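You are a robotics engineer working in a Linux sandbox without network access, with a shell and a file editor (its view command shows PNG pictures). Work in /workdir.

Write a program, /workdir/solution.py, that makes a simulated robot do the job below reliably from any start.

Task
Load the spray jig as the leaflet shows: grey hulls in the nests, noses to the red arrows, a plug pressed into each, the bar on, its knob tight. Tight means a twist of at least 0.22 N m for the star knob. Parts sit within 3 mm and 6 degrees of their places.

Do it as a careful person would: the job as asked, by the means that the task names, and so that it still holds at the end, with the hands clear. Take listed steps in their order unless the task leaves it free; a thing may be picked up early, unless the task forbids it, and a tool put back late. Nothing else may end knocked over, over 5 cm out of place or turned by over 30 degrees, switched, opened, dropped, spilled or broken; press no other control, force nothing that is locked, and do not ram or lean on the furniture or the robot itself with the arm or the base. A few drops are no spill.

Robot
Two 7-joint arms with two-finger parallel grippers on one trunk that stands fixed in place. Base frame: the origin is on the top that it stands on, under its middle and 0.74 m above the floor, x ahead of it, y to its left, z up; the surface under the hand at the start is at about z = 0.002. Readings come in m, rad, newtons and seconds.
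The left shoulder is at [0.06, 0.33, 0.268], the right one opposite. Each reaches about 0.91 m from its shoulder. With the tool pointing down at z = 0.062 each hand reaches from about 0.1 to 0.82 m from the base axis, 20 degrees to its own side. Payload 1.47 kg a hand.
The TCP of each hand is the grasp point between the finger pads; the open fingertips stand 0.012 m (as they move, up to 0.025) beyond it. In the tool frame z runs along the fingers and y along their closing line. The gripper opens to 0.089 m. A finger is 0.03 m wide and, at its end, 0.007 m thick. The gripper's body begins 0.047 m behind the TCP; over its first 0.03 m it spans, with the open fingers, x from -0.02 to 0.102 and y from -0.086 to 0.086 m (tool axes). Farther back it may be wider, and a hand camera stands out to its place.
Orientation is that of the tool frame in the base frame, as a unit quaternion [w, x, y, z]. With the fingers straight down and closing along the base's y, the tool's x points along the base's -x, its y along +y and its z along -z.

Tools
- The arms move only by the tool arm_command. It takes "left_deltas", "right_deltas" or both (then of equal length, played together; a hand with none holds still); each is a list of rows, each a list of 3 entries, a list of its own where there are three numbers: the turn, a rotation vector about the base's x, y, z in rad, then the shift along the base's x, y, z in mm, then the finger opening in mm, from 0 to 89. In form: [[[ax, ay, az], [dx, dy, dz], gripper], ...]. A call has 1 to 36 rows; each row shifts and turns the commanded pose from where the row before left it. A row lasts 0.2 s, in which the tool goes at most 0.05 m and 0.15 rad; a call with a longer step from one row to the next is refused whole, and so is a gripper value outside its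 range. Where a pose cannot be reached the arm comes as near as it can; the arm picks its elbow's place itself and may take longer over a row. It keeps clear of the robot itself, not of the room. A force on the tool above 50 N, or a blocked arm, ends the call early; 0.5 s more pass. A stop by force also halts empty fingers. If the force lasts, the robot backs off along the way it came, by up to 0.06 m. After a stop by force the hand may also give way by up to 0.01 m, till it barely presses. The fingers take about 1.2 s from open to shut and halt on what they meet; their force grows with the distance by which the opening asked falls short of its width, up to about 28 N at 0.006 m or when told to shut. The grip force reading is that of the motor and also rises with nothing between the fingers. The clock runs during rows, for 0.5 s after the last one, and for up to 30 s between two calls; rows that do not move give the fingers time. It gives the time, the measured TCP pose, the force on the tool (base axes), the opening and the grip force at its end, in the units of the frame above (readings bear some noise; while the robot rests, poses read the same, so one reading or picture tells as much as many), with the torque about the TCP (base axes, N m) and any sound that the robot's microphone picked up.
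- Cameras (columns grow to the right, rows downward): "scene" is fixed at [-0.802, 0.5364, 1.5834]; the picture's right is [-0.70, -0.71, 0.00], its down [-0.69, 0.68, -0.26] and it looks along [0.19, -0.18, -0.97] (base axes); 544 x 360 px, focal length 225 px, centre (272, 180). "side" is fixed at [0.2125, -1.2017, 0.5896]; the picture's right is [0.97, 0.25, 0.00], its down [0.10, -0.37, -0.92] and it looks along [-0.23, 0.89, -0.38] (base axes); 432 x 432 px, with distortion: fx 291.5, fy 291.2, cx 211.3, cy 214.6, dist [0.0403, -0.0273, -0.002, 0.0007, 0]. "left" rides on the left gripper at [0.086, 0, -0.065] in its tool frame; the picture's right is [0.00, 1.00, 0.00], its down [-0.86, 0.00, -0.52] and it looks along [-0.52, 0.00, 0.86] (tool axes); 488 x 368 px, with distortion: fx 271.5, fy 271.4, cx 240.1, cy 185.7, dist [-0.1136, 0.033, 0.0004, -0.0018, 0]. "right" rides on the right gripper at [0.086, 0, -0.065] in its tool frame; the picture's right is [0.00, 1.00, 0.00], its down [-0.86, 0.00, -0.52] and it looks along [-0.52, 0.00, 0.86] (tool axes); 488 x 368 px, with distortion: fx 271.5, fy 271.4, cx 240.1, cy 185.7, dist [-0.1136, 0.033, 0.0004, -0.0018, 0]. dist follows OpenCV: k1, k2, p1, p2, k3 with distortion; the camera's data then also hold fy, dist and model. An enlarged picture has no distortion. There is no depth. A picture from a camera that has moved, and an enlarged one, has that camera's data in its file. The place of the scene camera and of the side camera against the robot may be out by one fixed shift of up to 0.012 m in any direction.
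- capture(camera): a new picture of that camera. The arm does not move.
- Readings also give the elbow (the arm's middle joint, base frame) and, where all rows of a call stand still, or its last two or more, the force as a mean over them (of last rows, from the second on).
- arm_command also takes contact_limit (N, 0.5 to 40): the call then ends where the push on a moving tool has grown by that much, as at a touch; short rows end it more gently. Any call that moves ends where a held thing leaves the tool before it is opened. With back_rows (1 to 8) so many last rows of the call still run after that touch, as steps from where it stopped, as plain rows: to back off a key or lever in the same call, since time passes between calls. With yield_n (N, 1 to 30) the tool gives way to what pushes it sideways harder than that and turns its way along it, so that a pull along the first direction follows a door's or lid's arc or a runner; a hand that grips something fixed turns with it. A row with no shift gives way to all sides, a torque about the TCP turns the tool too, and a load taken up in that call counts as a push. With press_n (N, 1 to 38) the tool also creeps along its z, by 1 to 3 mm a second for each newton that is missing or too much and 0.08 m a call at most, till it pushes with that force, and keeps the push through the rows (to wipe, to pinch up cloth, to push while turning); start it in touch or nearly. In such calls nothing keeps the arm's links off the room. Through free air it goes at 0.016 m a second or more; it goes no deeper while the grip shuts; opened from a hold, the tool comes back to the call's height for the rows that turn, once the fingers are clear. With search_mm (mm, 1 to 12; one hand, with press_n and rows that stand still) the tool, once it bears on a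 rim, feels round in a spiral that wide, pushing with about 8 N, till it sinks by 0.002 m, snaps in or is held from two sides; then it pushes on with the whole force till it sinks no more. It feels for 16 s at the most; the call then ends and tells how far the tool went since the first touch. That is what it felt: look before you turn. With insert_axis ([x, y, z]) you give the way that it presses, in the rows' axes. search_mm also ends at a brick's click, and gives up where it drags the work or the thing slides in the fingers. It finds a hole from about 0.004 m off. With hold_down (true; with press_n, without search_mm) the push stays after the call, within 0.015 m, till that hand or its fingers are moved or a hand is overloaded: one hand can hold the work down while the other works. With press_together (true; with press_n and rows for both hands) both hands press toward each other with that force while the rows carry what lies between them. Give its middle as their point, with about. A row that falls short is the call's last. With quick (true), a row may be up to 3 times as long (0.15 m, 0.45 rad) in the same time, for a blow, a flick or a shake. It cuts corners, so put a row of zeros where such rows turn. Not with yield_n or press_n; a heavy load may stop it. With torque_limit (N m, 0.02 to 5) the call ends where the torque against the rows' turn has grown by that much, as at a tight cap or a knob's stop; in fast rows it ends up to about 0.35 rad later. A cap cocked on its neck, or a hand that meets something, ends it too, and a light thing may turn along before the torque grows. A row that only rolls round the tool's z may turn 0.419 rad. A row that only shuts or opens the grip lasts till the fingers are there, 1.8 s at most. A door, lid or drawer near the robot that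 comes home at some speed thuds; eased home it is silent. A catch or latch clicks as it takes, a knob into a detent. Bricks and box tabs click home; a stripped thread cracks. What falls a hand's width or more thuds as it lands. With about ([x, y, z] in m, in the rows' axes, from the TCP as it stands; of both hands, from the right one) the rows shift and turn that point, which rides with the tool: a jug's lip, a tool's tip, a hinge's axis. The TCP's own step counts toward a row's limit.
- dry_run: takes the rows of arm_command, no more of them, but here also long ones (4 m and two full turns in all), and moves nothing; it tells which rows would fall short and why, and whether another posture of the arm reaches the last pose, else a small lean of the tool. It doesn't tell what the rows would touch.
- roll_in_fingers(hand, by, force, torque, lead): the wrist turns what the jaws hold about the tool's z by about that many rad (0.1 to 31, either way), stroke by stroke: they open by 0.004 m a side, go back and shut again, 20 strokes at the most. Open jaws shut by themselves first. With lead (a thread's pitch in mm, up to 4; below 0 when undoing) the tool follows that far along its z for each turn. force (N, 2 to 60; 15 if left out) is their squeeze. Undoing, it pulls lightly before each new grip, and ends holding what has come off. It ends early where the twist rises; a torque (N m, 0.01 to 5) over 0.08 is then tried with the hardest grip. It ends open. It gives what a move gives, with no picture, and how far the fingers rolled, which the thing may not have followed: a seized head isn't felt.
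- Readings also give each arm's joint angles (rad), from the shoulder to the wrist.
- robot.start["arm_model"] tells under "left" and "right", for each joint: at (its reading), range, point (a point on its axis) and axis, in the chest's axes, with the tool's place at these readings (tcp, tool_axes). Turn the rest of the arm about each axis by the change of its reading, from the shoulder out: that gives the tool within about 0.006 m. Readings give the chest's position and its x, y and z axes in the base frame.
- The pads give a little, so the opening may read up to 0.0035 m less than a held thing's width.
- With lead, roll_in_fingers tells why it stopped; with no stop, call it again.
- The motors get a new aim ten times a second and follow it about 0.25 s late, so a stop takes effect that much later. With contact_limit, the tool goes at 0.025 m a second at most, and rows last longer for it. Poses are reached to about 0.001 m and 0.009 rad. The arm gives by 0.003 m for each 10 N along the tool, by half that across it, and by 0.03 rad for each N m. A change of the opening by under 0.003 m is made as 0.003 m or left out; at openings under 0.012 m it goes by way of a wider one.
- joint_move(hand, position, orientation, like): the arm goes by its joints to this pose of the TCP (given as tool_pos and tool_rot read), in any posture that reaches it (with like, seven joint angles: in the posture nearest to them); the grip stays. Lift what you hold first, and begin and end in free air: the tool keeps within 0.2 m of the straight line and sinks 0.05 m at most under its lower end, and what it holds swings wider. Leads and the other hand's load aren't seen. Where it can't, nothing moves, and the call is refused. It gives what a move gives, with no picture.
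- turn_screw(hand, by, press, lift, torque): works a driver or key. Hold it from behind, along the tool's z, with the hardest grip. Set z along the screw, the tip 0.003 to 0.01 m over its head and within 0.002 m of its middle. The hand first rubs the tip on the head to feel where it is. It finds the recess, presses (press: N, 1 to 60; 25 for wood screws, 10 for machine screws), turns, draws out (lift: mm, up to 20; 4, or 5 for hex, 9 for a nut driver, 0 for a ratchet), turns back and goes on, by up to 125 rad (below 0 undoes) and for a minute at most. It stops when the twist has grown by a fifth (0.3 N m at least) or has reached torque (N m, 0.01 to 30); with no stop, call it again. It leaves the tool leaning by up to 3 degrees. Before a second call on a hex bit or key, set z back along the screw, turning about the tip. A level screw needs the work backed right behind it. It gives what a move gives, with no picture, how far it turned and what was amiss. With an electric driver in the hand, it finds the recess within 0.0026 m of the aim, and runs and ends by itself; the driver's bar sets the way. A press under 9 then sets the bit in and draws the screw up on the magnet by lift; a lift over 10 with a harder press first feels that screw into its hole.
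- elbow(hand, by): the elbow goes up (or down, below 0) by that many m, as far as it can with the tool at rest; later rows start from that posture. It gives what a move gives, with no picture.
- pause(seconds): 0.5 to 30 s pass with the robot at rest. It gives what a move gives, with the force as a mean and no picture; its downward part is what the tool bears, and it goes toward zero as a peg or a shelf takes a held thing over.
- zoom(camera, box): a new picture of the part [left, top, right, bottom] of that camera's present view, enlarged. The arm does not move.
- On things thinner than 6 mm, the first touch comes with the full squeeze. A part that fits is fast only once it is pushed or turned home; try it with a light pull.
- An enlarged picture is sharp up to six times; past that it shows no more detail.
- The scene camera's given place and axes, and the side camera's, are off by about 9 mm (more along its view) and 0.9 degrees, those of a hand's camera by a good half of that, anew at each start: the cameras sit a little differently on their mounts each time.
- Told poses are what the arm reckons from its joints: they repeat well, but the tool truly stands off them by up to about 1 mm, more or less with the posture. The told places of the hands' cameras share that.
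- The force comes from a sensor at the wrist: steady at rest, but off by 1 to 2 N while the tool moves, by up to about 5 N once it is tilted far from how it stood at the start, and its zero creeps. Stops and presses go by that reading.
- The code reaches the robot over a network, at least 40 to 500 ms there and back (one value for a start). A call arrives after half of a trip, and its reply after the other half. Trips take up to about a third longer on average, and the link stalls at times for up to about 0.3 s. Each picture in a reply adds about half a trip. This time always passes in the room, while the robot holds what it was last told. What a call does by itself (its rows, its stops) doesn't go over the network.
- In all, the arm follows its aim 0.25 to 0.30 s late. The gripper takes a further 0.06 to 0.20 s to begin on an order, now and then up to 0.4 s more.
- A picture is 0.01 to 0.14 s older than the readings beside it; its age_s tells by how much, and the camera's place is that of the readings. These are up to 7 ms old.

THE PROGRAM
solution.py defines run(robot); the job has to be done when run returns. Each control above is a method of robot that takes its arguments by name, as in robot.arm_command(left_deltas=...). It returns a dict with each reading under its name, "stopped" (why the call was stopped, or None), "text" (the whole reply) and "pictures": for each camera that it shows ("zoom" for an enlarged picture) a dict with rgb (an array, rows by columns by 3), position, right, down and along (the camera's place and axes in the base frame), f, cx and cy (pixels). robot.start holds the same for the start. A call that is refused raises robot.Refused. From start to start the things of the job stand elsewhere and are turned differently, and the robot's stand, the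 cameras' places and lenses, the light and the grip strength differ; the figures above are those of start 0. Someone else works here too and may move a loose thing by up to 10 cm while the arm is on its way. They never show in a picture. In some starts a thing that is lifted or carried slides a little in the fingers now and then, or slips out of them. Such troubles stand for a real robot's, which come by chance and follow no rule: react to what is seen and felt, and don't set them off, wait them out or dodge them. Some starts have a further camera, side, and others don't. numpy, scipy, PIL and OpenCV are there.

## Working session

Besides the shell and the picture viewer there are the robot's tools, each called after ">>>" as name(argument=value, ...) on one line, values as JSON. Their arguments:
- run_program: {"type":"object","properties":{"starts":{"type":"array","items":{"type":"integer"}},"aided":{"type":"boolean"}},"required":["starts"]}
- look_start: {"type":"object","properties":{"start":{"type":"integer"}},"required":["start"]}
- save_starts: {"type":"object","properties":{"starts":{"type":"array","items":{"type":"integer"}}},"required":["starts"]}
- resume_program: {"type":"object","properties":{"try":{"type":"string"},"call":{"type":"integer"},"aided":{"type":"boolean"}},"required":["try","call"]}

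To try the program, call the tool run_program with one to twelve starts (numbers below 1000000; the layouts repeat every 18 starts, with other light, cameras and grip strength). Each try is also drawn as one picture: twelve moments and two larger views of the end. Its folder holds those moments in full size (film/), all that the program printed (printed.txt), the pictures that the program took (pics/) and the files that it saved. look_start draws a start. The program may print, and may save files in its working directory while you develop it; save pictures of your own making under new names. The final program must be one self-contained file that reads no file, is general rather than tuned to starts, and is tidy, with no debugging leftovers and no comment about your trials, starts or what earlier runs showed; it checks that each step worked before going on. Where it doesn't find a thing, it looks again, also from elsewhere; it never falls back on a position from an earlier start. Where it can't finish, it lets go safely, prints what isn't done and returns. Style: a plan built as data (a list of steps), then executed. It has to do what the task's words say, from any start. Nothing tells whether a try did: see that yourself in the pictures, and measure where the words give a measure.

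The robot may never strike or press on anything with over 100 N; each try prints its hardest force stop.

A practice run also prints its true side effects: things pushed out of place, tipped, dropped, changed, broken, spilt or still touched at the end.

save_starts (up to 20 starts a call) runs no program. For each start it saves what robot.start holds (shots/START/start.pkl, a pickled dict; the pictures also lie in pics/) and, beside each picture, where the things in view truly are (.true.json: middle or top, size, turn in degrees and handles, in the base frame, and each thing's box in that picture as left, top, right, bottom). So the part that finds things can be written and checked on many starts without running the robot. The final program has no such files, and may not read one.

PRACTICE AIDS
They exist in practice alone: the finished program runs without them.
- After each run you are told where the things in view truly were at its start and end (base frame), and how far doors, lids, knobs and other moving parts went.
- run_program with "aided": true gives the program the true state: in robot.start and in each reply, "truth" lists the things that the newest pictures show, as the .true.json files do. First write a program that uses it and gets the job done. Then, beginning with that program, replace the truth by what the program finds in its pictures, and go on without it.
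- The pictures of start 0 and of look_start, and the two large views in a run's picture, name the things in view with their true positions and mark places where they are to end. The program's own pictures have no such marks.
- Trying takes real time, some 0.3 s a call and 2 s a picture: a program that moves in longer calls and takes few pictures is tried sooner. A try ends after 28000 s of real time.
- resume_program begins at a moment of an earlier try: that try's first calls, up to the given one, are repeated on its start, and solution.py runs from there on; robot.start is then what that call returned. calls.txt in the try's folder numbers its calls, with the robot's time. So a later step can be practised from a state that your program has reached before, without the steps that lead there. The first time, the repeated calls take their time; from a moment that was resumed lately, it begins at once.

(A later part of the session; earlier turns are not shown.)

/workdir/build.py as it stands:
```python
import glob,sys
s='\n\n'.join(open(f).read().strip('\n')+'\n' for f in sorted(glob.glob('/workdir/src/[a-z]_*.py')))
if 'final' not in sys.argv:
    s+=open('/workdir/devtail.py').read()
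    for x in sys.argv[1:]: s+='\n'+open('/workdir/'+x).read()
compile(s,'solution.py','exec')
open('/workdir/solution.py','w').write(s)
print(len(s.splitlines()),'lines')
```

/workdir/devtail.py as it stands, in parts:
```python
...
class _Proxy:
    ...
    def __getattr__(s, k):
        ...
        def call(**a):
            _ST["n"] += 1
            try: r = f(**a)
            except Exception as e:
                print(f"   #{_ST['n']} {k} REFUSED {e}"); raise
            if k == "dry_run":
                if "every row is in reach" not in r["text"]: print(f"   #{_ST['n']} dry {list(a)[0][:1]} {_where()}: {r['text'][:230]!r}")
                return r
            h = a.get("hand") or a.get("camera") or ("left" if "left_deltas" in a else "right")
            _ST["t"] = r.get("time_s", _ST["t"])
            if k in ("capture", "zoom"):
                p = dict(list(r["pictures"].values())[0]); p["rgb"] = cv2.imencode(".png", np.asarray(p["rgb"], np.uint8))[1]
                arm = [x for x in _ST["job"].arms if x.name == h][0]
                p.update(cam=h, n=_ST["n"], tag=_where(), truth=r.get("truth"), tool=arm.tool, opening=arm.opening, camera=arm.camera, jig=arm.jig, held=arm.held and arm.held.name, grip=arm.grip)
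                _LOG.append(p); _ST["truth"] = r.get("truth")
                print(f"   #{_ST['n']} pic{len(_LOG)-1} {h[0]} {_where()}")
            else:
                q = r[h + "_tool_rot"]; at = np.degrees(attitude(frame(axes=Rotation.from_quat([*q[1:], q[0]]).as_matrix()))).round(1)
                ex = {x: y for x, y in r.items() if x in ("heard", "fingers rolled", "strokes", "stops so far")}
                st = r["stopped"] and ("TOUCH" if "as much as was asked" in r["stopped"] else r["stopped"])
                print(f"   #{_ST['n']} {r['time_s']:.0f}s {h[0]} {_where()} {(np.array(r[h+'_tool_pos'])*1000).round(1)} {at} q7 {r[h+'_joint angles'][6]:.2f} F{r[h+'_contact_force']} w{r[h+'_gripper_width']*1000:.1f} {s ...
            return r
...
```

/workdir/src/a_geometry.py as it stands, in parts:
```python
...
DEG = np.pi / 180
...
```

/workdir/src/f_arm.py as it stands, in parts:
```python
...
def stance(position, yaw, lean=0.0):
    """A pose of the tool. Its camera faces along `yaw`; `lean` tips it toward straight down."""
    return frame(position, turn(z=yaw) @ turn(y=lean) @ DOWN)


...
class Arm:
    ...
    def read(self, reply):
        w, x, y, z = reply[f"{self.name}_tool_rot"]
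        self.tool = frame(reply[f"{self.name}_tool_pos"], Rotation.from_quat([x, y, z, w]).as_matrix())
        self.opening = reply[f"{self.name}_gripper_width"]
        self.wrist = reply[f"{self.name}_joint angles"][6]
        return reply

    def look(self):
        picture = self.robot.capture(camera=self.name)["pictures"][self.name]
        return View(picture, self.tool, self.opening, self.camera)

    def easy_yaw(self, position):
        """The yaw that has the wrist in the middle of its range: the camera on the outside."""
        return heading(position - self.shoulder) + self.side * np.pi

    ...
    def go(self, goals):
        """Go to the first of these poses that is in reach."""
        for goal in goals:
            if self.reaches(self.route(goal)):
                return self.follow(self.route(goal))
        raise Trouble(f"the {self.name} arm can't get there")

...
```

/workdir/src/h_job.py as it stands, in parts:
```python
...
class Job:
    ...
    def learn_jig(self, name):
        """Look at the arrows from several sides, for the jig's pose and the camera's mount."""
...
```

```bash
cd /workdir && python3 - <<'E'
import re
s=open('devtail.py').read()
s=s.replace("q7 {r[h+'_joint angles'][6]:.2f}","q{np.round(r[h+'_joint angles'],2)} E{(np.array(r[h+'_elbow'])*1000).round().astype(int)}")
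open('devtail.py','w').write(s)
E
cat > x3.py <<'E'
def _run(robot):
    job=Job(robot)
    job.learn_jig("left")
    arm=job.arms[0]
    def up(by):
        r=arm.read(robot.elbow(hand='left',by=by)); print('ELBOW',[l for l in r['text'].splitlines() if not l.startswith(('left','right','chest'))])
    up(0.3)
    for spot in ((0.31,0.3,0.3),(0.31,0.45,0.3)):
        spot=np.array(spot)
        arm.go([stance(spot,arm.easy_yaw(spot))]); up(0.3)
    spot=np.array((0.31,0.35,0.3))
    arm.go([stance(spot,np.pi/2,0)]); up(0.3); arm.look()
    arm.go([stance(spot,np.pi/2,-0.5)]); up(0.3); arm.look()
    arm.go([stance(spot,np.pi,0)]); up(0.3); arm.look()
    for spot,yaw in (((0.33,0.0,0.12),0),((0.33,0.0,0.12),180),((0.33,0.4,0.12),180),((0.33,0.1,0.12),180),((0.33,0.4,0.12),0)):
        spot=np.array(spot)
        arm.go([stance(spot,yaw*DEG)]); up(0.3)
E
python3 build.py x3.py; grep -n "blocked" runs/016_start[024]/printed.txt | cut -c1-200 | head -30
```

```text
1115 lines
runs/016_start0/printed.txt:218:   #167 266s l follow<go<park<use [308.4 468.3 282.3] [-151.9   -0.1   -0.6] q7 1.00 F[1.6, -3.1, 2.2] w59.7 stopped in row 12 (left hand): the arm was blocked (forearm
runs/016_start0/printed.txt:219:plug in hull 3: the left arm was stopped: stopped in row 12 (left hand): the arm was blocked (forearm on something outside); the commanded pose is now the measured one
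runs/016_start0/printed.txt:224:   #173 273s l follow<go<park<use [309.3 463.9 278.9] [-152.6   -0.9   -0.2] q7 1.00 F[0.8, -0.1, -0.4] w70.6 stopped in row 3 (left hand): the arm was blocked (forearm
runs/016_start0/printed.txt:225:plug in hull 3: the left arm was stopped: stopped in row 3 (left hand): the arm was blocked (forearm on something outside); the commanded pose is now the measured one
runs/016_start0/printed.txt:230:   #179 280s l follow<go<park<use [309.2 466.4 279.5] [-152.2   -0.8   -0.4] q7 1.00 F[0.2, 0.2, 0.2] w81.5 stopped in row 3 (left hand): the arm was blocked (forearm o
runs/016_start0/printed.txt:231:plug in hull 3: the left arm was stopped: stopped in row 3 (left hand): the arm was blocked (forearm on something outside); the commanded pose is now the measured one
runs/016_start2/printed.txt:12:   #16 32s l follow<go<park<use [304.7 431.9 279. ] [-145.7    1.8    0.3] q7 0.76 F[0.0, 0.1, 0.3] w88.9 stopped in row 13 (left hand): the arm was blocked; the command
runs/016_start2/printed.txt:13:jig located with the right camera: the left arm was stopped: stopped in row 13 (left hand): the arm was blocked; the commanded pose is now the measured one
runs/016_start2/printed.txt:18:   #22 39s l follow<go<park<use [307.1 476.8 290.7] [-146.     0.4   -0. ] q7 0.61 F[0.0, 0.2, -0.1] w88.9 stopped in row 4 (left hand): the arm was blocked (forearm on 
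runs/016_start2/printed.txt:19:jig located with the right camera: the left arm was stopped: stopped in row 4 (left hand): the arm was blocked (forearm on something outside); the commanded pose is now 
runs/016_start2/printed.txt:97:   #84 134s l follow<go<overlook<search [327.4 342.1 262.4] [-176.6   19.2   -1. ] q7 0.49 F[0.0, 0.0, 0.1] w88.9 stopped in row 10 (left hand): the arm was blocked (for
runs/016_start2/printed.txt:98:hull in nest 3: the left arm was stopped: stopped in row 10 (left hand): the arm was blocked (forearm on something outside); the commanded pose is now the measured one
runs/016_start2/printed.txt:134:   #110 169s l follow<go<overlook<search [346.  230.5 213.5] [176.7  17.2  -0. ] q7 0.68 F[0.3, -0.1, -0.1] w61.2 stopped in row 9 (left hand): the arm was blocked; the
runs/016_start2/printed.txt:135:hull in nest 4: the left arm was stopped: stopped in row 9 (left hand): the arm was blocked; the commanded pose is now the measured one
runs/016_start2/printed.txt:140:   #116 176s l follow<go<overlook<search [341.4 256.3 227.2] [176.5  19.2  -0.2] q7 0.58 F[0.3, 0.2, -0.4] w71.8 stopped in row 4 (left hand): the arm was blocked (fore
runs/016_start2/printed.txt:141:hull in nest 4: the left arm was stopped: stopped in row 4 (left hand): the arm was blocked (forearm on something outside); the commanded pose is now the measured one
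runs/016_start2/printed.txt:175:   #142 211s l follow<go<overlook<search [342.1 261.1 221.1] [176.3  18.1  -0.5] q7 0.58 F[0.3, 0.0, -0.4] w61.2 stopped in row 9 (left hand): the arm was blocked; the 
runs/016_start2/printed.txt:176:plug in hull 1: the left arm was stopped: stopped in row 9 (left hand): the arm was blocked; the commanded pose is now the measured one
runs/016_start2/printed.txt:251:   #202 297s l follow<go<overlook<search [298.5 166.3 192.8] [153.3  12.4   0.2] q7 0.40 F[0.4, 0.0, -0.3] w47.5 stopped in row 10 (left hand): the arm was blocked (for
runs/016_start2/printed.txt:252:plug in hull 2: the left arm was stopped: stopped in row 10 (left hand): the arm was blocked (forearm on something outside); the commanded pose is now the measured one
runs/016_start2/printed.txt:257:   #208 304s l follow<go<overlook<search [303.9 185.7 202. ] [156.9  13.9  -0.2] q7 0.37 F[0.1, -0.2, -0.4] w58.5 stopped in row 4 (left hand): the arm was blocked; the
runs/016_start2/printed.txt:258:plug in hull 2: the left arm was stopped: stopped in row 4 (left hand): the arm was blocked; the commanded pose is now the measured one
runs/016_start4/printed.txt:141:   #110 170s l follow<approach<pick<load [345.1 373.1 121.9] [171.9   3.9   0.1] q7 0.42 F[-0.1, 0.1, 0.1] w64.1 stopped in row 8 (left hand): the arm was blocked (fore
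runs/016_start4/printed.txt:142:hull in nest 4: the left arm was stopped: stopped in row 8 (left hand): the arm was blocked (forearm on something outside); the commanded pose is now the measured one
runs/016_start4/printed.txt:176:   #136 204s l follow<go<overlook<search [311.3 229.7 168.4] [-177.8   11.7    0.6] q7 1.04 F[-0.4, 0.8, -0.6] w61.3 stopped in row 6 (left hand): the arm was blocked (
runs/016_start4/printed.txt:177:plug in hull 1: the left arm was stopped: stopped in row 6 (left hand): the arm was blocked (forearm on something outside); the commanded pose is now the measured one
runs/016_start4/printed.txt:182:   #142 212s l follow<go<overlook<search [315.  225.9 183.1] [-178.    12.6    2.2] q7 1.02 F[0.2, 0.0, 0.4] w72.0 stopped in row 3 (left hand): the arm was blocked (fo
runs/016_start4/printed.txt:183:plug in hull 1: the left arm was stopped: stopped in row 3 (left hand): the arm was blocked (forearm on something outside); the commanded pose is now the measured one
runs/016_start4/printed.txt:188:   #148 219s l follow<go<overlook<search [313.6 230.7 187.7] [-177.7   12.9    1.9] q7 0.98 F[0.1, 0.3, 0.5] w83.2 stopped in row 3 (left hand): the arm was blocked (fo
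runs/016_start4/printed.txt:189:plug in hull 1: the left arm was stopped: stopped in row 3 (left hand): the arm was blocked (forearm on something outside); the commanded pose is now the measured one
```

>>> run_program(starts=[6], aided=true)

```text
start 6: the program ran to its end; ended at 33 s after 17 calls; force stops 0; side effects: none; picture: runs/017_start6/film.png
truly, at the start (base frame, m): primed hull middle [0.418, 0.328, 0.017], turned -82.0 degrees; primed hull middle [0.426, 0.246, 0.017], turned -87.0 degrees; primed hull middle [0.324, -0.352, 0.017], turned 84.0 degrees; primed hull middle [0.312, -0.433, 0.017], turned -100.0 degrees; clamp bar middle [0.462, -0.058, 0.008], turned -89.0 degrees; masking plug middle [0.299, 0.316, 0.015], turned -84.0 degrees; masking plug middle [0.307, 0.234, 0.015], turned -84.0 degrees; masking plug middle [0.205, -0.334, 0.015], turned -98.0 degrees; masking plug middle [0.193, -0.415, 0.015], turned -98.0 degrees; star knob middle [0.188, -0.129, 0.011], turned 15.0 degrees; blue kitting tray middle [0.377, 0.282, 0.007], turned -84.0 degrees; blue kitting tray middle [0.274, -0.386, 0.007], turned -98.0 degrees; leaflet middle [0.638, -0.049, 0.133], turned -89.0 degrees
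truly, at the end (base frame, m): primed hull middle [0.418, 0.328, 0.017], turned -82.0 degrees; primed hull middle [0.426, 0.246, 0.017], turned -87.0 degrees; primed hull middle [0.324, -0.352, 0.017], turned 84.0 degrees; primed hull middle [0.312, -0.433, 0.017], turned -100.0 degrees; clamp bar middle [0.462, -0.058, 0.008], turned -89.0 degrees; masking plug middle [0.307, 0.234, 0.015], turned -84.0 degrees; masking plug middle [0.205, -0.334, 0.015], turned -98.0 degrees; masking plug middle [0.193, -0.415, 0.015], turned -98.0 degrees; star knob middle [0.188, -0.129, 0.011], turned 15.0 degrees; blue kitting tray middle [0.377, 0.282, 0.007], turned -84.0 degrees; blue kitting tray middle [0.274, -0.386, 0.007], turned -98.0 degrees; shipping label middle [0.259, -0.76, 0.075], turned -90.0 degrees; label feeder middle [0.285, -0.76, 0.038], turned -90.0 degrees; green model box middle [0.074, -0.72, 0.021], turned -2.0 degrees
   #2 7s r follow<go<park<use [ 310.2 -499.9  299.5] [145.9  -0.1   0. ] q[ 0.02 -0.7  -0.45  2.37 -0.29  1.42  0.3 ] E[ -91 -356  523] F[-0.1, 0.2, 0.0] w88.7  
   #4 13s l follow<go<overlook<find_jig [264.7  90.9 287. ] [130.6  23.   -0. ] q[ 0.48 -0.97  0.3   2.71  0.36  1.   -0.3 ] E[-136  415  475] F[-0.5, -0.2, -0.1] w88.7  
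   #5 pic0 l look<overlook<find_jig<learn_jig
   #7 18s l follow<go<learn_jig<_run [339.9 -92.1 163. ] [30.  14.9  0.3] q[ 0.79  0.22  0.1   1.96  0.28  1.02 -1.88] E[138 244 542] F[-0.2, 0.0, -0.5] w88.7  
   #8 pic1 l look<learn_jig<_run
   #10 23s l follow<go<learn_jig<_run [306.1 -23.1 130. ] [125.    0.   -0.2] q[ 0.88  0.01  0.08  2.33 -0.    0.8   0.  ] E[ 92 285 561] F[0.1, 0.3, -0.5] w88.7  
   #11 pic2 l look<learn_jig<_run
   #13 28s l follow<go<learn_jig<_run [285.4  27.9 162.5] [-138.4   15.     0. ] q[ 0.79 -0.19  0.26  2.44 -0.26  0.95  1.93] E[ 46 324 565] F[0.0, 0.1, -0.5] w88.7  
   #14 pic3 l look<learn_jig<_run
      CAL [ 95.    4.  -65.4] [ 2.2 -0.8 11.8] [364.9 -40.3 -0.6] yaw 179.9 up(0.0,0.0,1.00) res [0.2 0.1 0.1 0.  0.3 0.1 0.1 0.  0.2 0.2 0.2 0.2]
   #15 30s l up<_run [285.4  27.9 162.5] [-138.4   15.     0. ] q[ 0.79 -0.19  0.26  2.44 -0.26  0.95  1.93] E[ 46 325 565] F[0.1, 0.0, -0.4] w88.7  
ELBOW ['time_s: 30.4']
   #17 33s l follow<go<_run [306.2 265.3 281.4] [179.2   2.3   0.4] q[ 0.8  -0.91 -0.37  2.55 -0.3   1.43  0.58] E[-67 487 487] F[0.2, 0.7, -0.9] w88.7 stopped in row 10 (left hand): the arm was blocked (forearm on something outside); the commanded pose is now the measured one {'stops so far': 1}
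CRASH Traceback (most recent call last):
  File "solution.py", line 1093, in run
    _run(_Proxy(robot))
    ~~~~^^^^^^^^^^^^^^^
  File "solution.py", line 1108, in _run
    arm.go([stance(spot,arm.easy_yaw(spot))]); up(0.3)
    ~~~~~~^^^^^^^^^^^^^^^^^^^^^^^^^^^^^^^^^^^
  File "solution.py", line 614, in go
    return self.follow(self.route(goal))
           ~~~~~~~~~~~^^^^^^^^^^^^^^^^^^
  File "solution.py", line 586, in follow
    raise Trouble(f"the {self.name} arm was stopped: {reply['stopped']}")
<run_path>.Trouble: the left arm was stopped: stopped in row 10 (left hand): the arm was blocked (forearm on something outside); the commanded pose is now the measured one

END real 24s cpu 1s robot 33s calls 17 pics 4
```

```bash
cd /workdir && for s in 0 1 2 4 7; do echo == $s; grep -v "^   " runs/016_start$s/printed.txt | grep -v "^done" | grep -v blocked | cut -c1-200 | head -12; done; sed -n '/done: plug in hull 4/,$p' runs/016_start7/printed.txt | cut -c1-220 | head -60
```

```text
== 0
Not done: plug in hull 3; plug in hull 4; bar on its posts; knob tight; hands clear
END real 260s cpu 14s robot 285s calls 183 pics 45
== 1
bar on its posts: the right arm was stopped: stopped in row 10 (right hand): the held thing left the tool; the commanded pose is now the measured one
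CRASH Traceback (most recent call last):
  File "solution.py", line 1006, in run
  File "solution.py", line 966, in lay_bar
  File "solution.py", line 919, in load
  File "solution.py", line 889, in bring
  File "solution.py", line 586, in follow
<run_path>.Trouble: the right arm was stopped: stopped in row 10 (right hand): the held thing left the tool; the commanded pose is now the measured one

During handling of the above exception, another exception occurred:

Traceback (most recent call last):
== 2
plug in hull 2: the plug does not go onto its seat
Not done: plug in hull 2; plug in hull 3; plug in hull 4; bar on its posts; knob tight; hands clear
END real 259s cpu 14s robot 309s calls 212 pics 44
== 4
hull in nest 4: the fingers met something beside the hull
Not done: plug in hull 1; plug in hull 2; plug in hull 3; plug in hull 4; bar on its posts; knob tight; hands clear
END real 196s cpu 9s robot 224s calls 152 pics 36
== 7
hull in nest 3: the hull does not go onto its seat
bar on its posts: the bar does not go onto its seat
CRASH Traceback (most recent call last):
  File "solution.py", line 1006, in run
  File "solution.py", line 966, in lay_bar
  File "solution.py", line 923, in load
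<run_path>.Trouble: the bar does not go onto its seat

During handling of the above exception, another exception occurred:

Traceback (most recent call last):
  File "solution.py", line 1093, in run
done: plug in hull 4
   #263 408s r follow<go<overlook<search [391.  -24.9 251.3] [-137.8   22.9    0.6] q7 0.78 F[0.0, 0.8, 0.0] w60.5  {'stops so far': 1}
   #264 pic63 r look<overlook<search<pick
      sight hull [597.1 67.8 3.2] yaw -106.5 up(0.0,0.0,1.00) agree 0.61 | true [0.37, 0.055, 0.021] yaw -90.0 tilt 0 err [227.9  15.7  -7. ]
      sight plug [362.1 -119.3 3.0] yaw 0.0 up(0.0,0.0,1.00) agree 0.71 | true [0.366, -0.11, 0.033] yaw -103.0 tilt 0 err [ -3.9  -9.3 -21. ]
      sight plug [361.5 -39.4 3.3] yaw 0.0 up(0.0,0.0,1.00) agree 0.87 | true [0.366, -0.035, 0.033] yaw -72.0 tilt 0 err [ -4.5  -4.4 -20.7]
      sight plug [361.2 59.1 3.2] yaw 0.0 up(0.0,0.0,1.00) agree 0.87 | true [0.366, 0.055, 0.033] yaw -126.0 tilt 0 err [ -4.8   4.1 -20.8]
      sight plug [362.2 138.3 3.0] yaw 0.0 up(0.0,0.0,1.00) agree 0.74 | true [0.367, 0.129, 0.033] yaw -93.0 tilt 0 err [ -4.8   9.3 -21. ]
      sight bar [503.1 3.0 2.7] yaw -92.3 up(0.0,0.0,1.00) agree 0.98 | true [0.503, 0.003, 0.008] yaw -92.0 tilt 0 err [0.1 0.  0.7]
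   #266 413s r follow<go<park<use [ 310.3 -500.7  300. ] [145.6   0.    0.1] q7 0.99 F[0.1, 0.2, -0.2] w60.5  {'stops so far': 1}
   #268 418s l follow<approach<pick<load [503.2   2.9 100.9] [88.1  0.   0. ] q7 -1.31 F[0.6, 0.4, 0.2] w33.7  {'stops so far': 1}
   #269 pic64 l look<pick<load<lay_bar
      sight bar [502.9 3.8 0.6] yaw -92.2 up(0.0,0.0,1.00) agree 0.99 | true [0.503, 0.003, 0.008] yaw -92.0 tilt 0 err [-0.1  0.8 -1.4]
      fit pick bar x2 [503.0 2.9 2.3] yaw -92.2 up(0.0,0.0,1.00) moved [ 0.1 -0.8  1.6] agree [0.98, 0.9] | true [0.503, 0.003, 0.008] yaw -92.0 tilt 0 err [ 0.  -0.1  0.3]
   #270 420s l follow<pick<load<lay_bar [503.1   3.2  65.5] [88.1  0.   0. ] q7 -1.35 F[0.6, -0.1, -0.1] w33.7  {'stops so far': 1}
   #271 423s l feel<pick<load<lay_bar [502.9   3.1  30.2] [87.6  0.   0. ] q7 -1.38 F[0.6, -0.3, 0.1] w33.7  {'stops so far': 1}
   #272 pic65 l look<pick<load<lay_bar
      fit pick bar x1 [503.2 4.7 0.1] yaw -92.2 up(0.0,0.0,1.00) moved [ 0.2  1.7 -2.2] agree [1.0] | true [0.503, 0.003, 0.008] yaw -92.0 tilt 0 err [ 0.2  1.7 -1.9]
      fit pick bar x2 [503.0 4.0 0.5] yaw -92.2 up(0.0,0.0,1.00) moved [-0.   1.  -1.7] agree [0.99, 1.0] | true [0.503, 0.003, 0.008] yaw -92.0 tilt 0 err [-0.   1.  -1.5]
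   #273 425s l set_fingers<pick<load<lay_bar [502.8   3.2  30. ] [87.6  0.   0. ] q7 -1.38 F[0.8, -0.7, 0.4] w20.1  {'stops so far': 1}
   #274 427s l follow<pick<load<lay_bar [502.9   2.9 109.3] [87.6  0.   0.2] q7 -1.31 F[0.8, -0.2, -2.2] w20.1  {'stops so far': 1}
   #275 pic66 l look<regard<pick<load
      fit regard bar x1 [503.2 5.0 78.6] yaw -92.2 up(0.2,-0.0,1.00) moved [ 0.3  1.4 -1.2] agree [1.0] | true [0.503, 0.003, 0.087] yaw -92.0 tilt 0 err [ 0.2  2.  -2.4]
   #277 431s l follow<bring<load<lay_bar [364.5   8.1 110.5] [89.5 -0.2  0. ] q7 -0.93 F[0.8, 0.0, -2.1] w20.1  {'stops so far': 1}
   #278 pic67 l look<regard<lower<load
      fit regard bar x1 [364.8 10.6 79.6] yaw -90.3 up(-0.0,-0.4,1.00) moved [ 0.   0.3 -0.2] agree [0.99] | true [0.364, 0.008, 0.088] yaw -90.0 tilt 0 err [ 0.8  2.6 -2.4]
   #279 432s l follow<lower<load<lay_bar [364.8   8.7  99.4] [90.2  0.3 -0.2] q7 -0.95 F[0.5, -0.1, -2.5] w20.1  {'stops so far': 1}
   #280 434s l feel<lower<load<lay_bar [364.5   8.9  91.7] [90.2  0.3 -0.2] q7 -0.98 F[1.0, 0.1, -2.0] w20.1 TOUCH {'stops so far': 1}
bar on its posts: the bar does not go onto its seat
   #282 439s l follow<bring<put_aside<recover [226.8   9.6 110.6] [179.7   0.2   0.2] q7 1.27 F[0.9, -0.5, -2.1] w20.1  {'stops so far': 1}
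   #283 pic68 l look<regard<lower<put_aside
      fit regard bar x1 [224.4 9.8 79.5] yaw -0.3 up(-0.1,0.2,1.00) moved [-0.1  0.  -0.2] agree [1.0] | true [0.226, 0.009, 0.088] yaw 0.0 tilt 0 err [-1.6  0.8 -2.5]
   #284 441s l follow<lower<put_aside<recover [228.4   3.9  77.2] [179.    0.1   0.6] q7 1.16 F[0.9, -0.1, -1.1] w20.1 stopped in row 4 (left hand): the force on the tool passed its limit at 50 N (the readings are from a
CRASH Traceback (most recent call last):
  File "solution.py", line 1006, in run
    step.action(job, *step.arguments)
    ~~~~~~~~~~~^^^^^^^^^^^^^^^^^^^^^^
  File "solution.py", line 966, in lay_bar
    arm = self.load(BAR, seat, (-0.13, 0, 0), 26 * MM)
  File "solution.py", line 923, in load
    raise Trouble(f"the {shape.name} does not go onto its seat")
<run_path>.Trouble: the bar does not go onto its seat

During handling of the above exception, another exception occurred:

Traceback (most recent call last):
  File "solution.py", line 1093, in run
    _run(_Proxy(robot))
    ~~~~^^^^^^^^^^^^^^^
  File "solution.py", line 1011, in run
    job.recover()
    ~~~~~~~~~~~^^
  File "solution.py", line 987, in recover
    self.put_aside(arm)
    ~~~~~~~~~~~~~~^^^^^
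  File "solution.py", line 909, in put_aside
    self.lower(arm, pose, 8 * MM)
    ~~~~~~~~~~^^^^^^^^^^^^^^^^^^^
  File "solution.py", line 896, in lower
    arm.follow([raised(pose, free) @ np.linalg.inv(arm.grip)])
```

```bash
cd /workdir && sed -n '/done: hull in nest 4/,/done: plug in hull 2/p' runs/016_start1/printed.txt | cut -c1-200; sed -n '/done: plug in hull 4/,/CRASH/p' runs/016_start1/printed.txt | cut -c1-200
```

```text
done: hull in nest 4
   #112 206s l follow<go<overlook<search [280.7 351.3 248. ] [-173.6   23.1   -0.2] q7 0.57 F[-0.1, 0.1, 0.1] w60.0  
   #113 pic32 l look<overlook<search<pick
      sight hull [315.2 49.2 3.1] yaw 178.8 up(0.0,0.0,1.00) agree 0.82 | true [0.319, 0.056, 0.021] yaw -90.0 tilt 0 err [-0.8 -6.9 -7.1]
      sight hull [315.0 125.3 4.1] yaw 179.7 up(0.0,0.0,1.00) agree 0.79 | true [0.319, 0.13, 0.021] yaw -90.0 tilt 0 err [-1.  -4.8 -6.2]
      sight plug [226.0 337.6 2.7] yaw 0.0 up(0.0,0.0,1.00) agree 0.77 | true [0.227, 0.338, 0.015] yaw -113.0 tilt 0 err [-1.  -0.4 -3.3]
      sight plug [258.2 414.2 2.5] yaw 0.0 up(0.0,0.0,1.00) agree 0.92 | true [0.259, 0.413, 0.015] yaw -113.0 tilt 0 err [-0.8  1.2 -3.5]
   #115 212s l follow<approach<pick<load [230.2 338.1 104.1] [-179.8  -14.9    0.1] q7 0.48 F[0.1, 0.3, 0.4] w44.1  
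   #116 pic33 l look<pick<load<press_plug
      sight plug [225.6 338.3 4.7] yaw 0.0 up(0.0,0.0,1.00) agree 1.00 | true [0.227, 0.338, 0.015] yaw -113.0 tilt 0 err [-1.4  0.3 -1.3]
      sight plug [258.2 415.1 4.9] yaw 0.0 up(0.0,0.0,1.00) agree 1.00 | true [0.259, 0.413, 0.015] yaw -113.0 tilt 0 err [-0.8  2.1 -1.1]
      fit pick plug x2 [226.6 338.2 5.8] yaw 0.0 up(0.0,0.0,1.00) moved [ 1.1 -0.1  1.2] agree [0.76, 1.0] | true [0.227, 0.338, 0.015] yaw -113.0 tilt 0 err [-0.4  0.2 -0.2]
   #117 214s l follow<pick<load<press_plug [229.8 337.9  76. ] [-179.8  -14.9    0.1] q7 0.47 F[-0.1, 0.1, 0.4] w44.1  
   #118 217s l feel<pick<load<press_plug [230.7 338.3  41.6] [179.6 -15.1   0.2] q7 0.47 F[-0.1, -0.3, 0.6] w44.1  
   #119 pic34 l look<pick<load<press_plug
      fit pick plug x1 [226.4 338.3 6.0] yaw 0.0 up(0.0,0.0,1.00) moved [-0.3  0.1  0.2] agree [1.0] | true [0.227, 0.338, 0.015] yaw -113.0 tilt 0 err [-0.6  0.3  0. ]
      fit pick plug x2 [226.7 338.3 6.1] yaw 0.0 up(0.0,0.0,1.00) moved [0.1 0.1 0.3] agree [1.0, 1.0] | true [0.227, 0.338, 0.015] yaw -113.0 tilt 0 err [-0.3  0.3  0.1]
   #120 220s l set_fingers<pick<load<press_plug [231.1 338.1  41.4] [179.6 -15.1   0.2] q7 0.47 F[-0.2, -0.5, 1.2] w25.3  
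   #121 222s l follow<pick<load<press_plug [230.4 337.7 114.8] [179.6 -15.1   0.2] q7 0.47 F[0.1, 0.0, 0.2] w25.3  
   #122 pic35 l look<regard<pick<load
      fit regard plug x1 [225.4 337.7 79.3] yaw -0.0 up(0.5,-0.0,1.00) moved [-0.6  0.1 -0.3] agree [0.81] | true [0.227, 0.338, 0.088] yaw -113.0 tilt 0 err [-1.5 -0.3  0.3]
   #124 227s l follow<bring<load<press_plug [319.5 129.2 114.9] [-180.   -14.7   -0.1] q7 0.60 F[-0.1, 0.1, 0.3] w25.3  
   #125 pic36 l look<regard<lower<load
      fit regard plug x1 [314.7 129.4 79.3] yaw 0.3 up(1.1,-0.3,1.00) moved [-0.1  0.1 -0.1] agree [0.8] | true [0.316, 0.129, 0.088] yaw -113.0 tilt 0 err [-1.1  0.4  0.3]
   #126 229s l follow<lower<load<press_plug [319.4 130.1  71.4] [180.  -13.4   0.4] q7 0.50 F[0.2, -0.3, 0.6] w26.0  
   #127 231s l feel<lower<load<press_plug [319.  130.2  61.5] [179.8 -13.4   0.4] q7 0.46 F[0.0, -0.1, 1.2] w26.0 TOUCH 
   #128 233s l set_fingers<release<press_plug [319.  130.2  61.5] [180.  -13.4   0.4] q7 0.46 F[0.1, 0.0, 0.3] w36.5  
   #129 235s l follow<release<press_plug [318.7 129.9 107. ] [180.  -13.4   0.4] q7 0.60 F[0.1, 0.1, 0.3] w36.5  
   #131 239s l follow<go<press_plug [314.2 130.1 106.2] [141.7  -0.3  -0.1] q7 0.28 F[-0.1, 0.1, 0.4] w0.0  
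   #132 240s l follow<press_plug [314.3 130.   72.8] [141.8   0.1  -0.3] q7 0.24 F[0.0, 0.0, 0.3] w0.0  
   #133 244s l feel<press_plug [314.8 129.4  66.2] [141.8   0.1  -0. ] q7 0.22 F[-0.2, 0.2, 0.9] w0.0 TOUCH {'heard': 'snap'}
   #134 246s l follow<press_plug [314.8 130.7  96.8] [141.8   0.1  -0. ] q7 0.26 F[0.1, 0.1, 0.2] w0.0  
   #135 248s l follow<press_plug [314.2 130.5 104.5] [141.8  -0.   -0.1] q7 0.27 F[0.0, 0.1, 0.2] w59.7  
   #136 pic37 l look<inspect<press_plug
      fit <genexpr> plug x1 [315.3 130.3 24.6] yaw -179.9 up(0.0,0.0,1.00) moved [0.7 0.3 0. ] agree [0.95] | true [0.316, 0.13, 0.033] yaw -113.0 tilt 0 err [-0.7  0.3  0.6]
done: plug in hull 1
   #138 252s l follow<go<overlook<search [280.2 351.8 248.1] [-174.    22.9    0. ] q7 0.56 F[-0.1, 0.2, 0.1] w59.7  
   #139 pic38 l look<overlook<search<pick
      sight hull [315.2 49.1 3.2] yaw 179.6 up(0.0,0.0,1.00) agree 0.84 | true [0.319, 0.056, 0.021] yaw -90.0 tilt 0 err [-0.8 -6.9 -7.1]
      sight plug [314.9 111.5 3.1] yaw 0.0 up(0.0,0.0,1.00) agree 0.89 | true [0.316, 0.13, 0.033] yaw -113.0 tilt 0 err [ -1.1 -18.5 -20.9]
      sight plug [258.3 413.9 2.7] yaw 0.0 up(0.0,0.0,1.00) agree 0.77 | true [0.259, 0.413, 0.015] yaw -113.0 tilt 0 err [-0.7  0.9 -3.3]
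   #141 259s l follow<approach<pick<load [258.4 414.5 100.6] [-149.7   -0.2   -0.2] q7 0.75 F[0.1, 0.1, 0.5] w43.5  
   #142 pic39 l look<pick<load<press_plug
      sight plug [258.3 412.6 4.4] yaw 0.0 up(0.0,0.0,1.00) agree 1.00 | true [0.259, 0.413, 0.015] yaw -113.0 tilt 0 err [-0.7 -0.4 -1.6]
      fit pick plug x2 [259.2 413.2 5.9] yaw 0.0 up(0.0,0.0,1.00) moved [0.8 0.5 1.5] agree [0.72, 1.0] | true [0.259, 0.413, 0.015] yaw -113.0 tilt 0 err [ 0.2  0.2 -0.1]
   #143 262s l follow<pick<load<press_plug [258.9 412.8  73. ] [-150.2   -0.1   -0.3] q7 0.76 F[0.1, 0.2, 0.4] w43.5  
   #144 265s l feel<pick<load<press_plug [259.4 413.   37.5] [-150.2   -0.1   -0.3] q7 0.82 F[0.1, 0.0, 0.5] w43.5  
   #145 pic40 l look<pick<load<press_plug
      fit pick plug x1 [257.9 412.6 5.4] yaw 0.0 up(0.0,0.0,1.00) moved [-1.3 -0.6 -0.5] agree [0.96] | true [0.259, 0.413, 0.015] yaw -113.0 tilt 0 err [-1.1 -0.4 -0.6]
      fit pick plug x2 [259.1 413.2 6.3] yaw 0.0 up(0.0,0.0,1.00) moved [-0.   0.   0.4] agree [1.0, 0.97] | true [0.259, 0.413, 0.015] yaw -113.0 tilt 0 err [0.1 0.2 0.3]
   #146 267s l set_fingers<pick<load<press_plug [259.5 413.   37.6] [-150.2   -0.1   -0.1] q7 0.82 F[0.1, 0.1, 0.8] w24.9  
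   #147 269s l follow<pick<load<press_plug [259.3 413.3 111.2] [-150.2    0.1    0.3] q7 0.73 F[0.0, 0.2, -0.1] w24.9  
   #148 pic41 l look<regard<pick<load
      fit regard plug x1 [259.3 413.1 79.7] yaw -0.0 up(-3.4,-1.5,1.00) moved [ 0.   0.  -0.2] agree [0.98] | true [0.259, 0.413, 0.088] yaw -113.0 tilt 1 err [-0.3 -0.1  0.7]
   #150 275s l follow<bring<load<press_plug [315.8  53.8 112.2] [120.4  -3.6  -0.1] q7 -0.07 F[0.1, 0.3, 0.2] w24.9  
   #151 pic42 l look<regard<lower<load
      fit regard plug x1 [314.9 55.6 80.9] yaw -89.4 up(-0.4,0.9,1.00) moved [ 0.2 -0.1  0.1] agree [0.95] | true [0.315, 0.055, 0.089] yaw 157.0 tilt 4 err [-0.1  0.7  0.9]
   #152 277s l follow<lower<load<press_plug [315.6  54.   66.8] [119.9  -4.8  -0. ] q7 -0.27 F[0.0, 0.0, 0.4] w25.6  
   #153 280s l feel<lower<load<press_plug [315.9  53.9  57.9] [119.9  -4.7  -0.1] q7 -0.32 F[-0.3, 0.9, 2.0] w25.6 TOUCH 
   #154 281s l set_fingers<release<press_plug [315.9  53.9  57.8] [119.9  -4.7  -0.1] q7 -0.32 F[-0.3, 0.1, 0.5] w36.5  
   #155 283s l follow<release<press_plug [315.8  53.6 105.1] [119.9  -4.7  -0.1] q7 -0.10 F[-0.1, -0.1, 0.3] w36.5  
   #157 287s l follow<go<press_plug [314.7  55.9 106.7] [133.1   0.3   0. ] q7 0.20 F[0.0, 0.3, 0.3] w0.0  
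   #158 288s l follow<press_plug [314.3  55.8  72.3] [132.9   0.1  -0.2] q7 0.07 F[0.0, 0.0, 0.3] w0.0  
   #159 292s l feel<press_plug [314.8  55.4  66.4] [133.   -0.2   0.2] q7 0.01 F[-0.7, 1.0, 2.1] w0.0 TOUCH {'heard': 'snap'}
   #160 294s l follow<press_plug [314.1  57.   96.9] [132.7   0.1  -0. ] q7 0.17 F[-0.1, -0.1, 0.2] w0.0  
   #161 295s l follow<press_plug [314.9  56.3 104.5] [132.7   0.2  -0.1] q7 0.18 F[0.0, 0.2, 0.2] w58.3  
   #162 pic43 l look<inspect<press_plug
      fit <genexpr> plug x1 [314.3 56.3 24.6] yaw -179.9 up(0.0,0.0,1.00) moved [-0.3  0.4  0. ] agree [0.98] | true [0.315, 0.055, 0.033] yaw 156.0 tilt 0 err [-0.7  1.3  0.6]
done: plug in hull 2
done: plug in hull 4
   #218 398s r follow<go<overlook<search [343.3 -33.8 242.7] [-133.7   23.     0. ] q7 0.67 F[0.2, 0.4, -0.9] w60.0  
   #219 pic56 r look<overlook<search<pick
      sight plug [310.1 -120.3 3.0] yaw 0.0 up(0.0,0.0,1.00) agree 1.00 | true [0.316, -0.11, 0.033] yaw -19.0 tilt 0 err [ -5.9 -10.3 -21. ]
      sight plug [309.2 -40.0 3.5] yaw 0.0 up(0.0,0.0,1.00) agree 0.95 | true [0.315, -0.035, 0.033] yaw -19.0 tilt 0 err [ -5.8  -5.  -20.5]
      sight plug [308.8 58.1 3.4] yaw 0.0 up(0.0,0.0,1.00) agree 0.85 | true [0.315, 0.055, 0.033] yaw 156.0 tilt 0 err [ -6.2   3.1 -20.6]
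      sight plug [309.6 138.3 2.8] yaw 0.0 up(0.0,0.0,1.00) agree 0.86 | true [0.316, 0.13, 0.033] yaw -113.0 tilt 0 err [ -6.4   8.3 -21.2]
      sight bar [454.1 -4.3 2.0] yaw -87.3 up(0.0,0.0,1.00) agree 0.97 | true [0.455, -0.004, 0.008] yaw -87.0 tilt 0 err [-0.9 -0.3  0. ]
   #221 404s r follow<approach<pick<load [453.9  -4.  100.5] [-87.2  -0.1  -0.1] q7 -0.30 F[-0.6, 0.1, 0.4] w34.0  
   #222 pic57 r look<pick<load<lay_bar
      sight bar [454.7 -3.7 1.7] yaw -87.3 up(0.0,0.0,1.00) agree 0.98 | true [0.455, -0.004, 0.008] yaw -87.0 tilt 0 err [-0.3  0.3 -0.3]
      fit pick bar x2 [454.7 -4.2 1.1] yaw -87.3 up(0.0,0.0,1.00) moved [-0.1 -0.5 -0.7] agree [0.87, 0.97] | true [0.455, -0.004, 0.008] yaw -87.0 tilt 0 err [-0.3 -0.2 -0.9]
   #223 406s r follow<pick<load<lay_bar [454.5  -4.3  64.6] [-87.4  -0.    0.2] q7 -0.27 F[-0.4, -0.1, 0.4] w34.0  
   #224 409s r feel<pick<load<lay_bar [454.6  -4.4  28.9] [-87.4  -0.    0.2] q7 -0.24 F[-0.1, 0.0, 0.6] w34.0  
   #225 pic58 r look<pick<load<lay_bar
      fit pick bar x1 [454.8 -4.8 1.0] yaw -87.4 up(0.0,0.0,1.00) moved [ 0.2 -0.6 -0.1] agree [1.0] | true [0.455, -0.004, 0.008] yaw -87.0 tilt 0 err [-0.2 -0.8 -1. ]
      fit pick bar x2 [454.8 -4.2 1.4] yaw -87.3 up(0.0,0.0,1.00) moved [0.1 0.  0.3] agree [0.98, 1.0] | true [0.455, -0.004, 0.008] yaw -87.0 tilt 0 err [-0.2 -0.2 -0.6]
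   #226 412s r set_fingers<pick<load<lay_bar [454.7  -4.4  28.7] [-87.4   0.    0. ] q7 -0.24 F[-0.1, -0.1, 0.6] w19.9  
   #227 414s r follow<pick<load<lay_bar [454.5  -4.2 107.3] [-87.4  -0.    0.2] q7 -0.30 F[-0.3, 0.2, -1.9] w19.9  
   #228 pic59 r look<regard<pick<load
      fit regard bar x1 [454.5 -5.0 78.9] yaw -87.4 up(-0.2,-0.1,1.00) moved [-0.1 -1.  -1.1] agree [0.92] | true [0.455, -0.004, 0.086] yaw -87.0 tilt 0 err [-0.5 -1.  -1.1]
   #230 418s r follow<bring<load<lay_bar [314.3  10.5 108.5] [-89.6   0.    0. ] q7 -0.01 F[-0.3, -0.2, 0.4] w0.0 stopped in row 10 (right hand): the held thing left the tool; the commanded pose is no
bar on its posts: the right arm was stopped: stopped in row 10 (right hand): the held thing left the tool; the commanded pose is now the measured one
   #231 419s l set_fingers<recover [309.5 500.1 299.4] [-145.9    0.     0.3] q7 0.69 F[0.0, 0.0, 0.0] w70.9  
   #232 421s l follow<recover [309.5 500.1 299.4] [-145.9    0.     0.3] q7 0.69 F[0.0, -0.1, 0.1] w70.9  
   #234 426s r follow<bring<put_aside<recover [174.8   9.6 108.3] [-179.9    0.     0. ] q7 1.62 F[-0.3, 0.0, 0.4] w0.0  
   #235 pic60 r look<regard<lower<put_aside
      fit regard bar x1 [174.0 9.7 79.9] yaw -179.9 up(-0.1,-0.0,1.00) moved [0. 0. 0.] agree [0.0] | true [0.358, -0.005, 0.038] yaw -90.0 tilt 179 err [-184.    14.7   47.9]
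CRASH Traceback (most recent call last):
```

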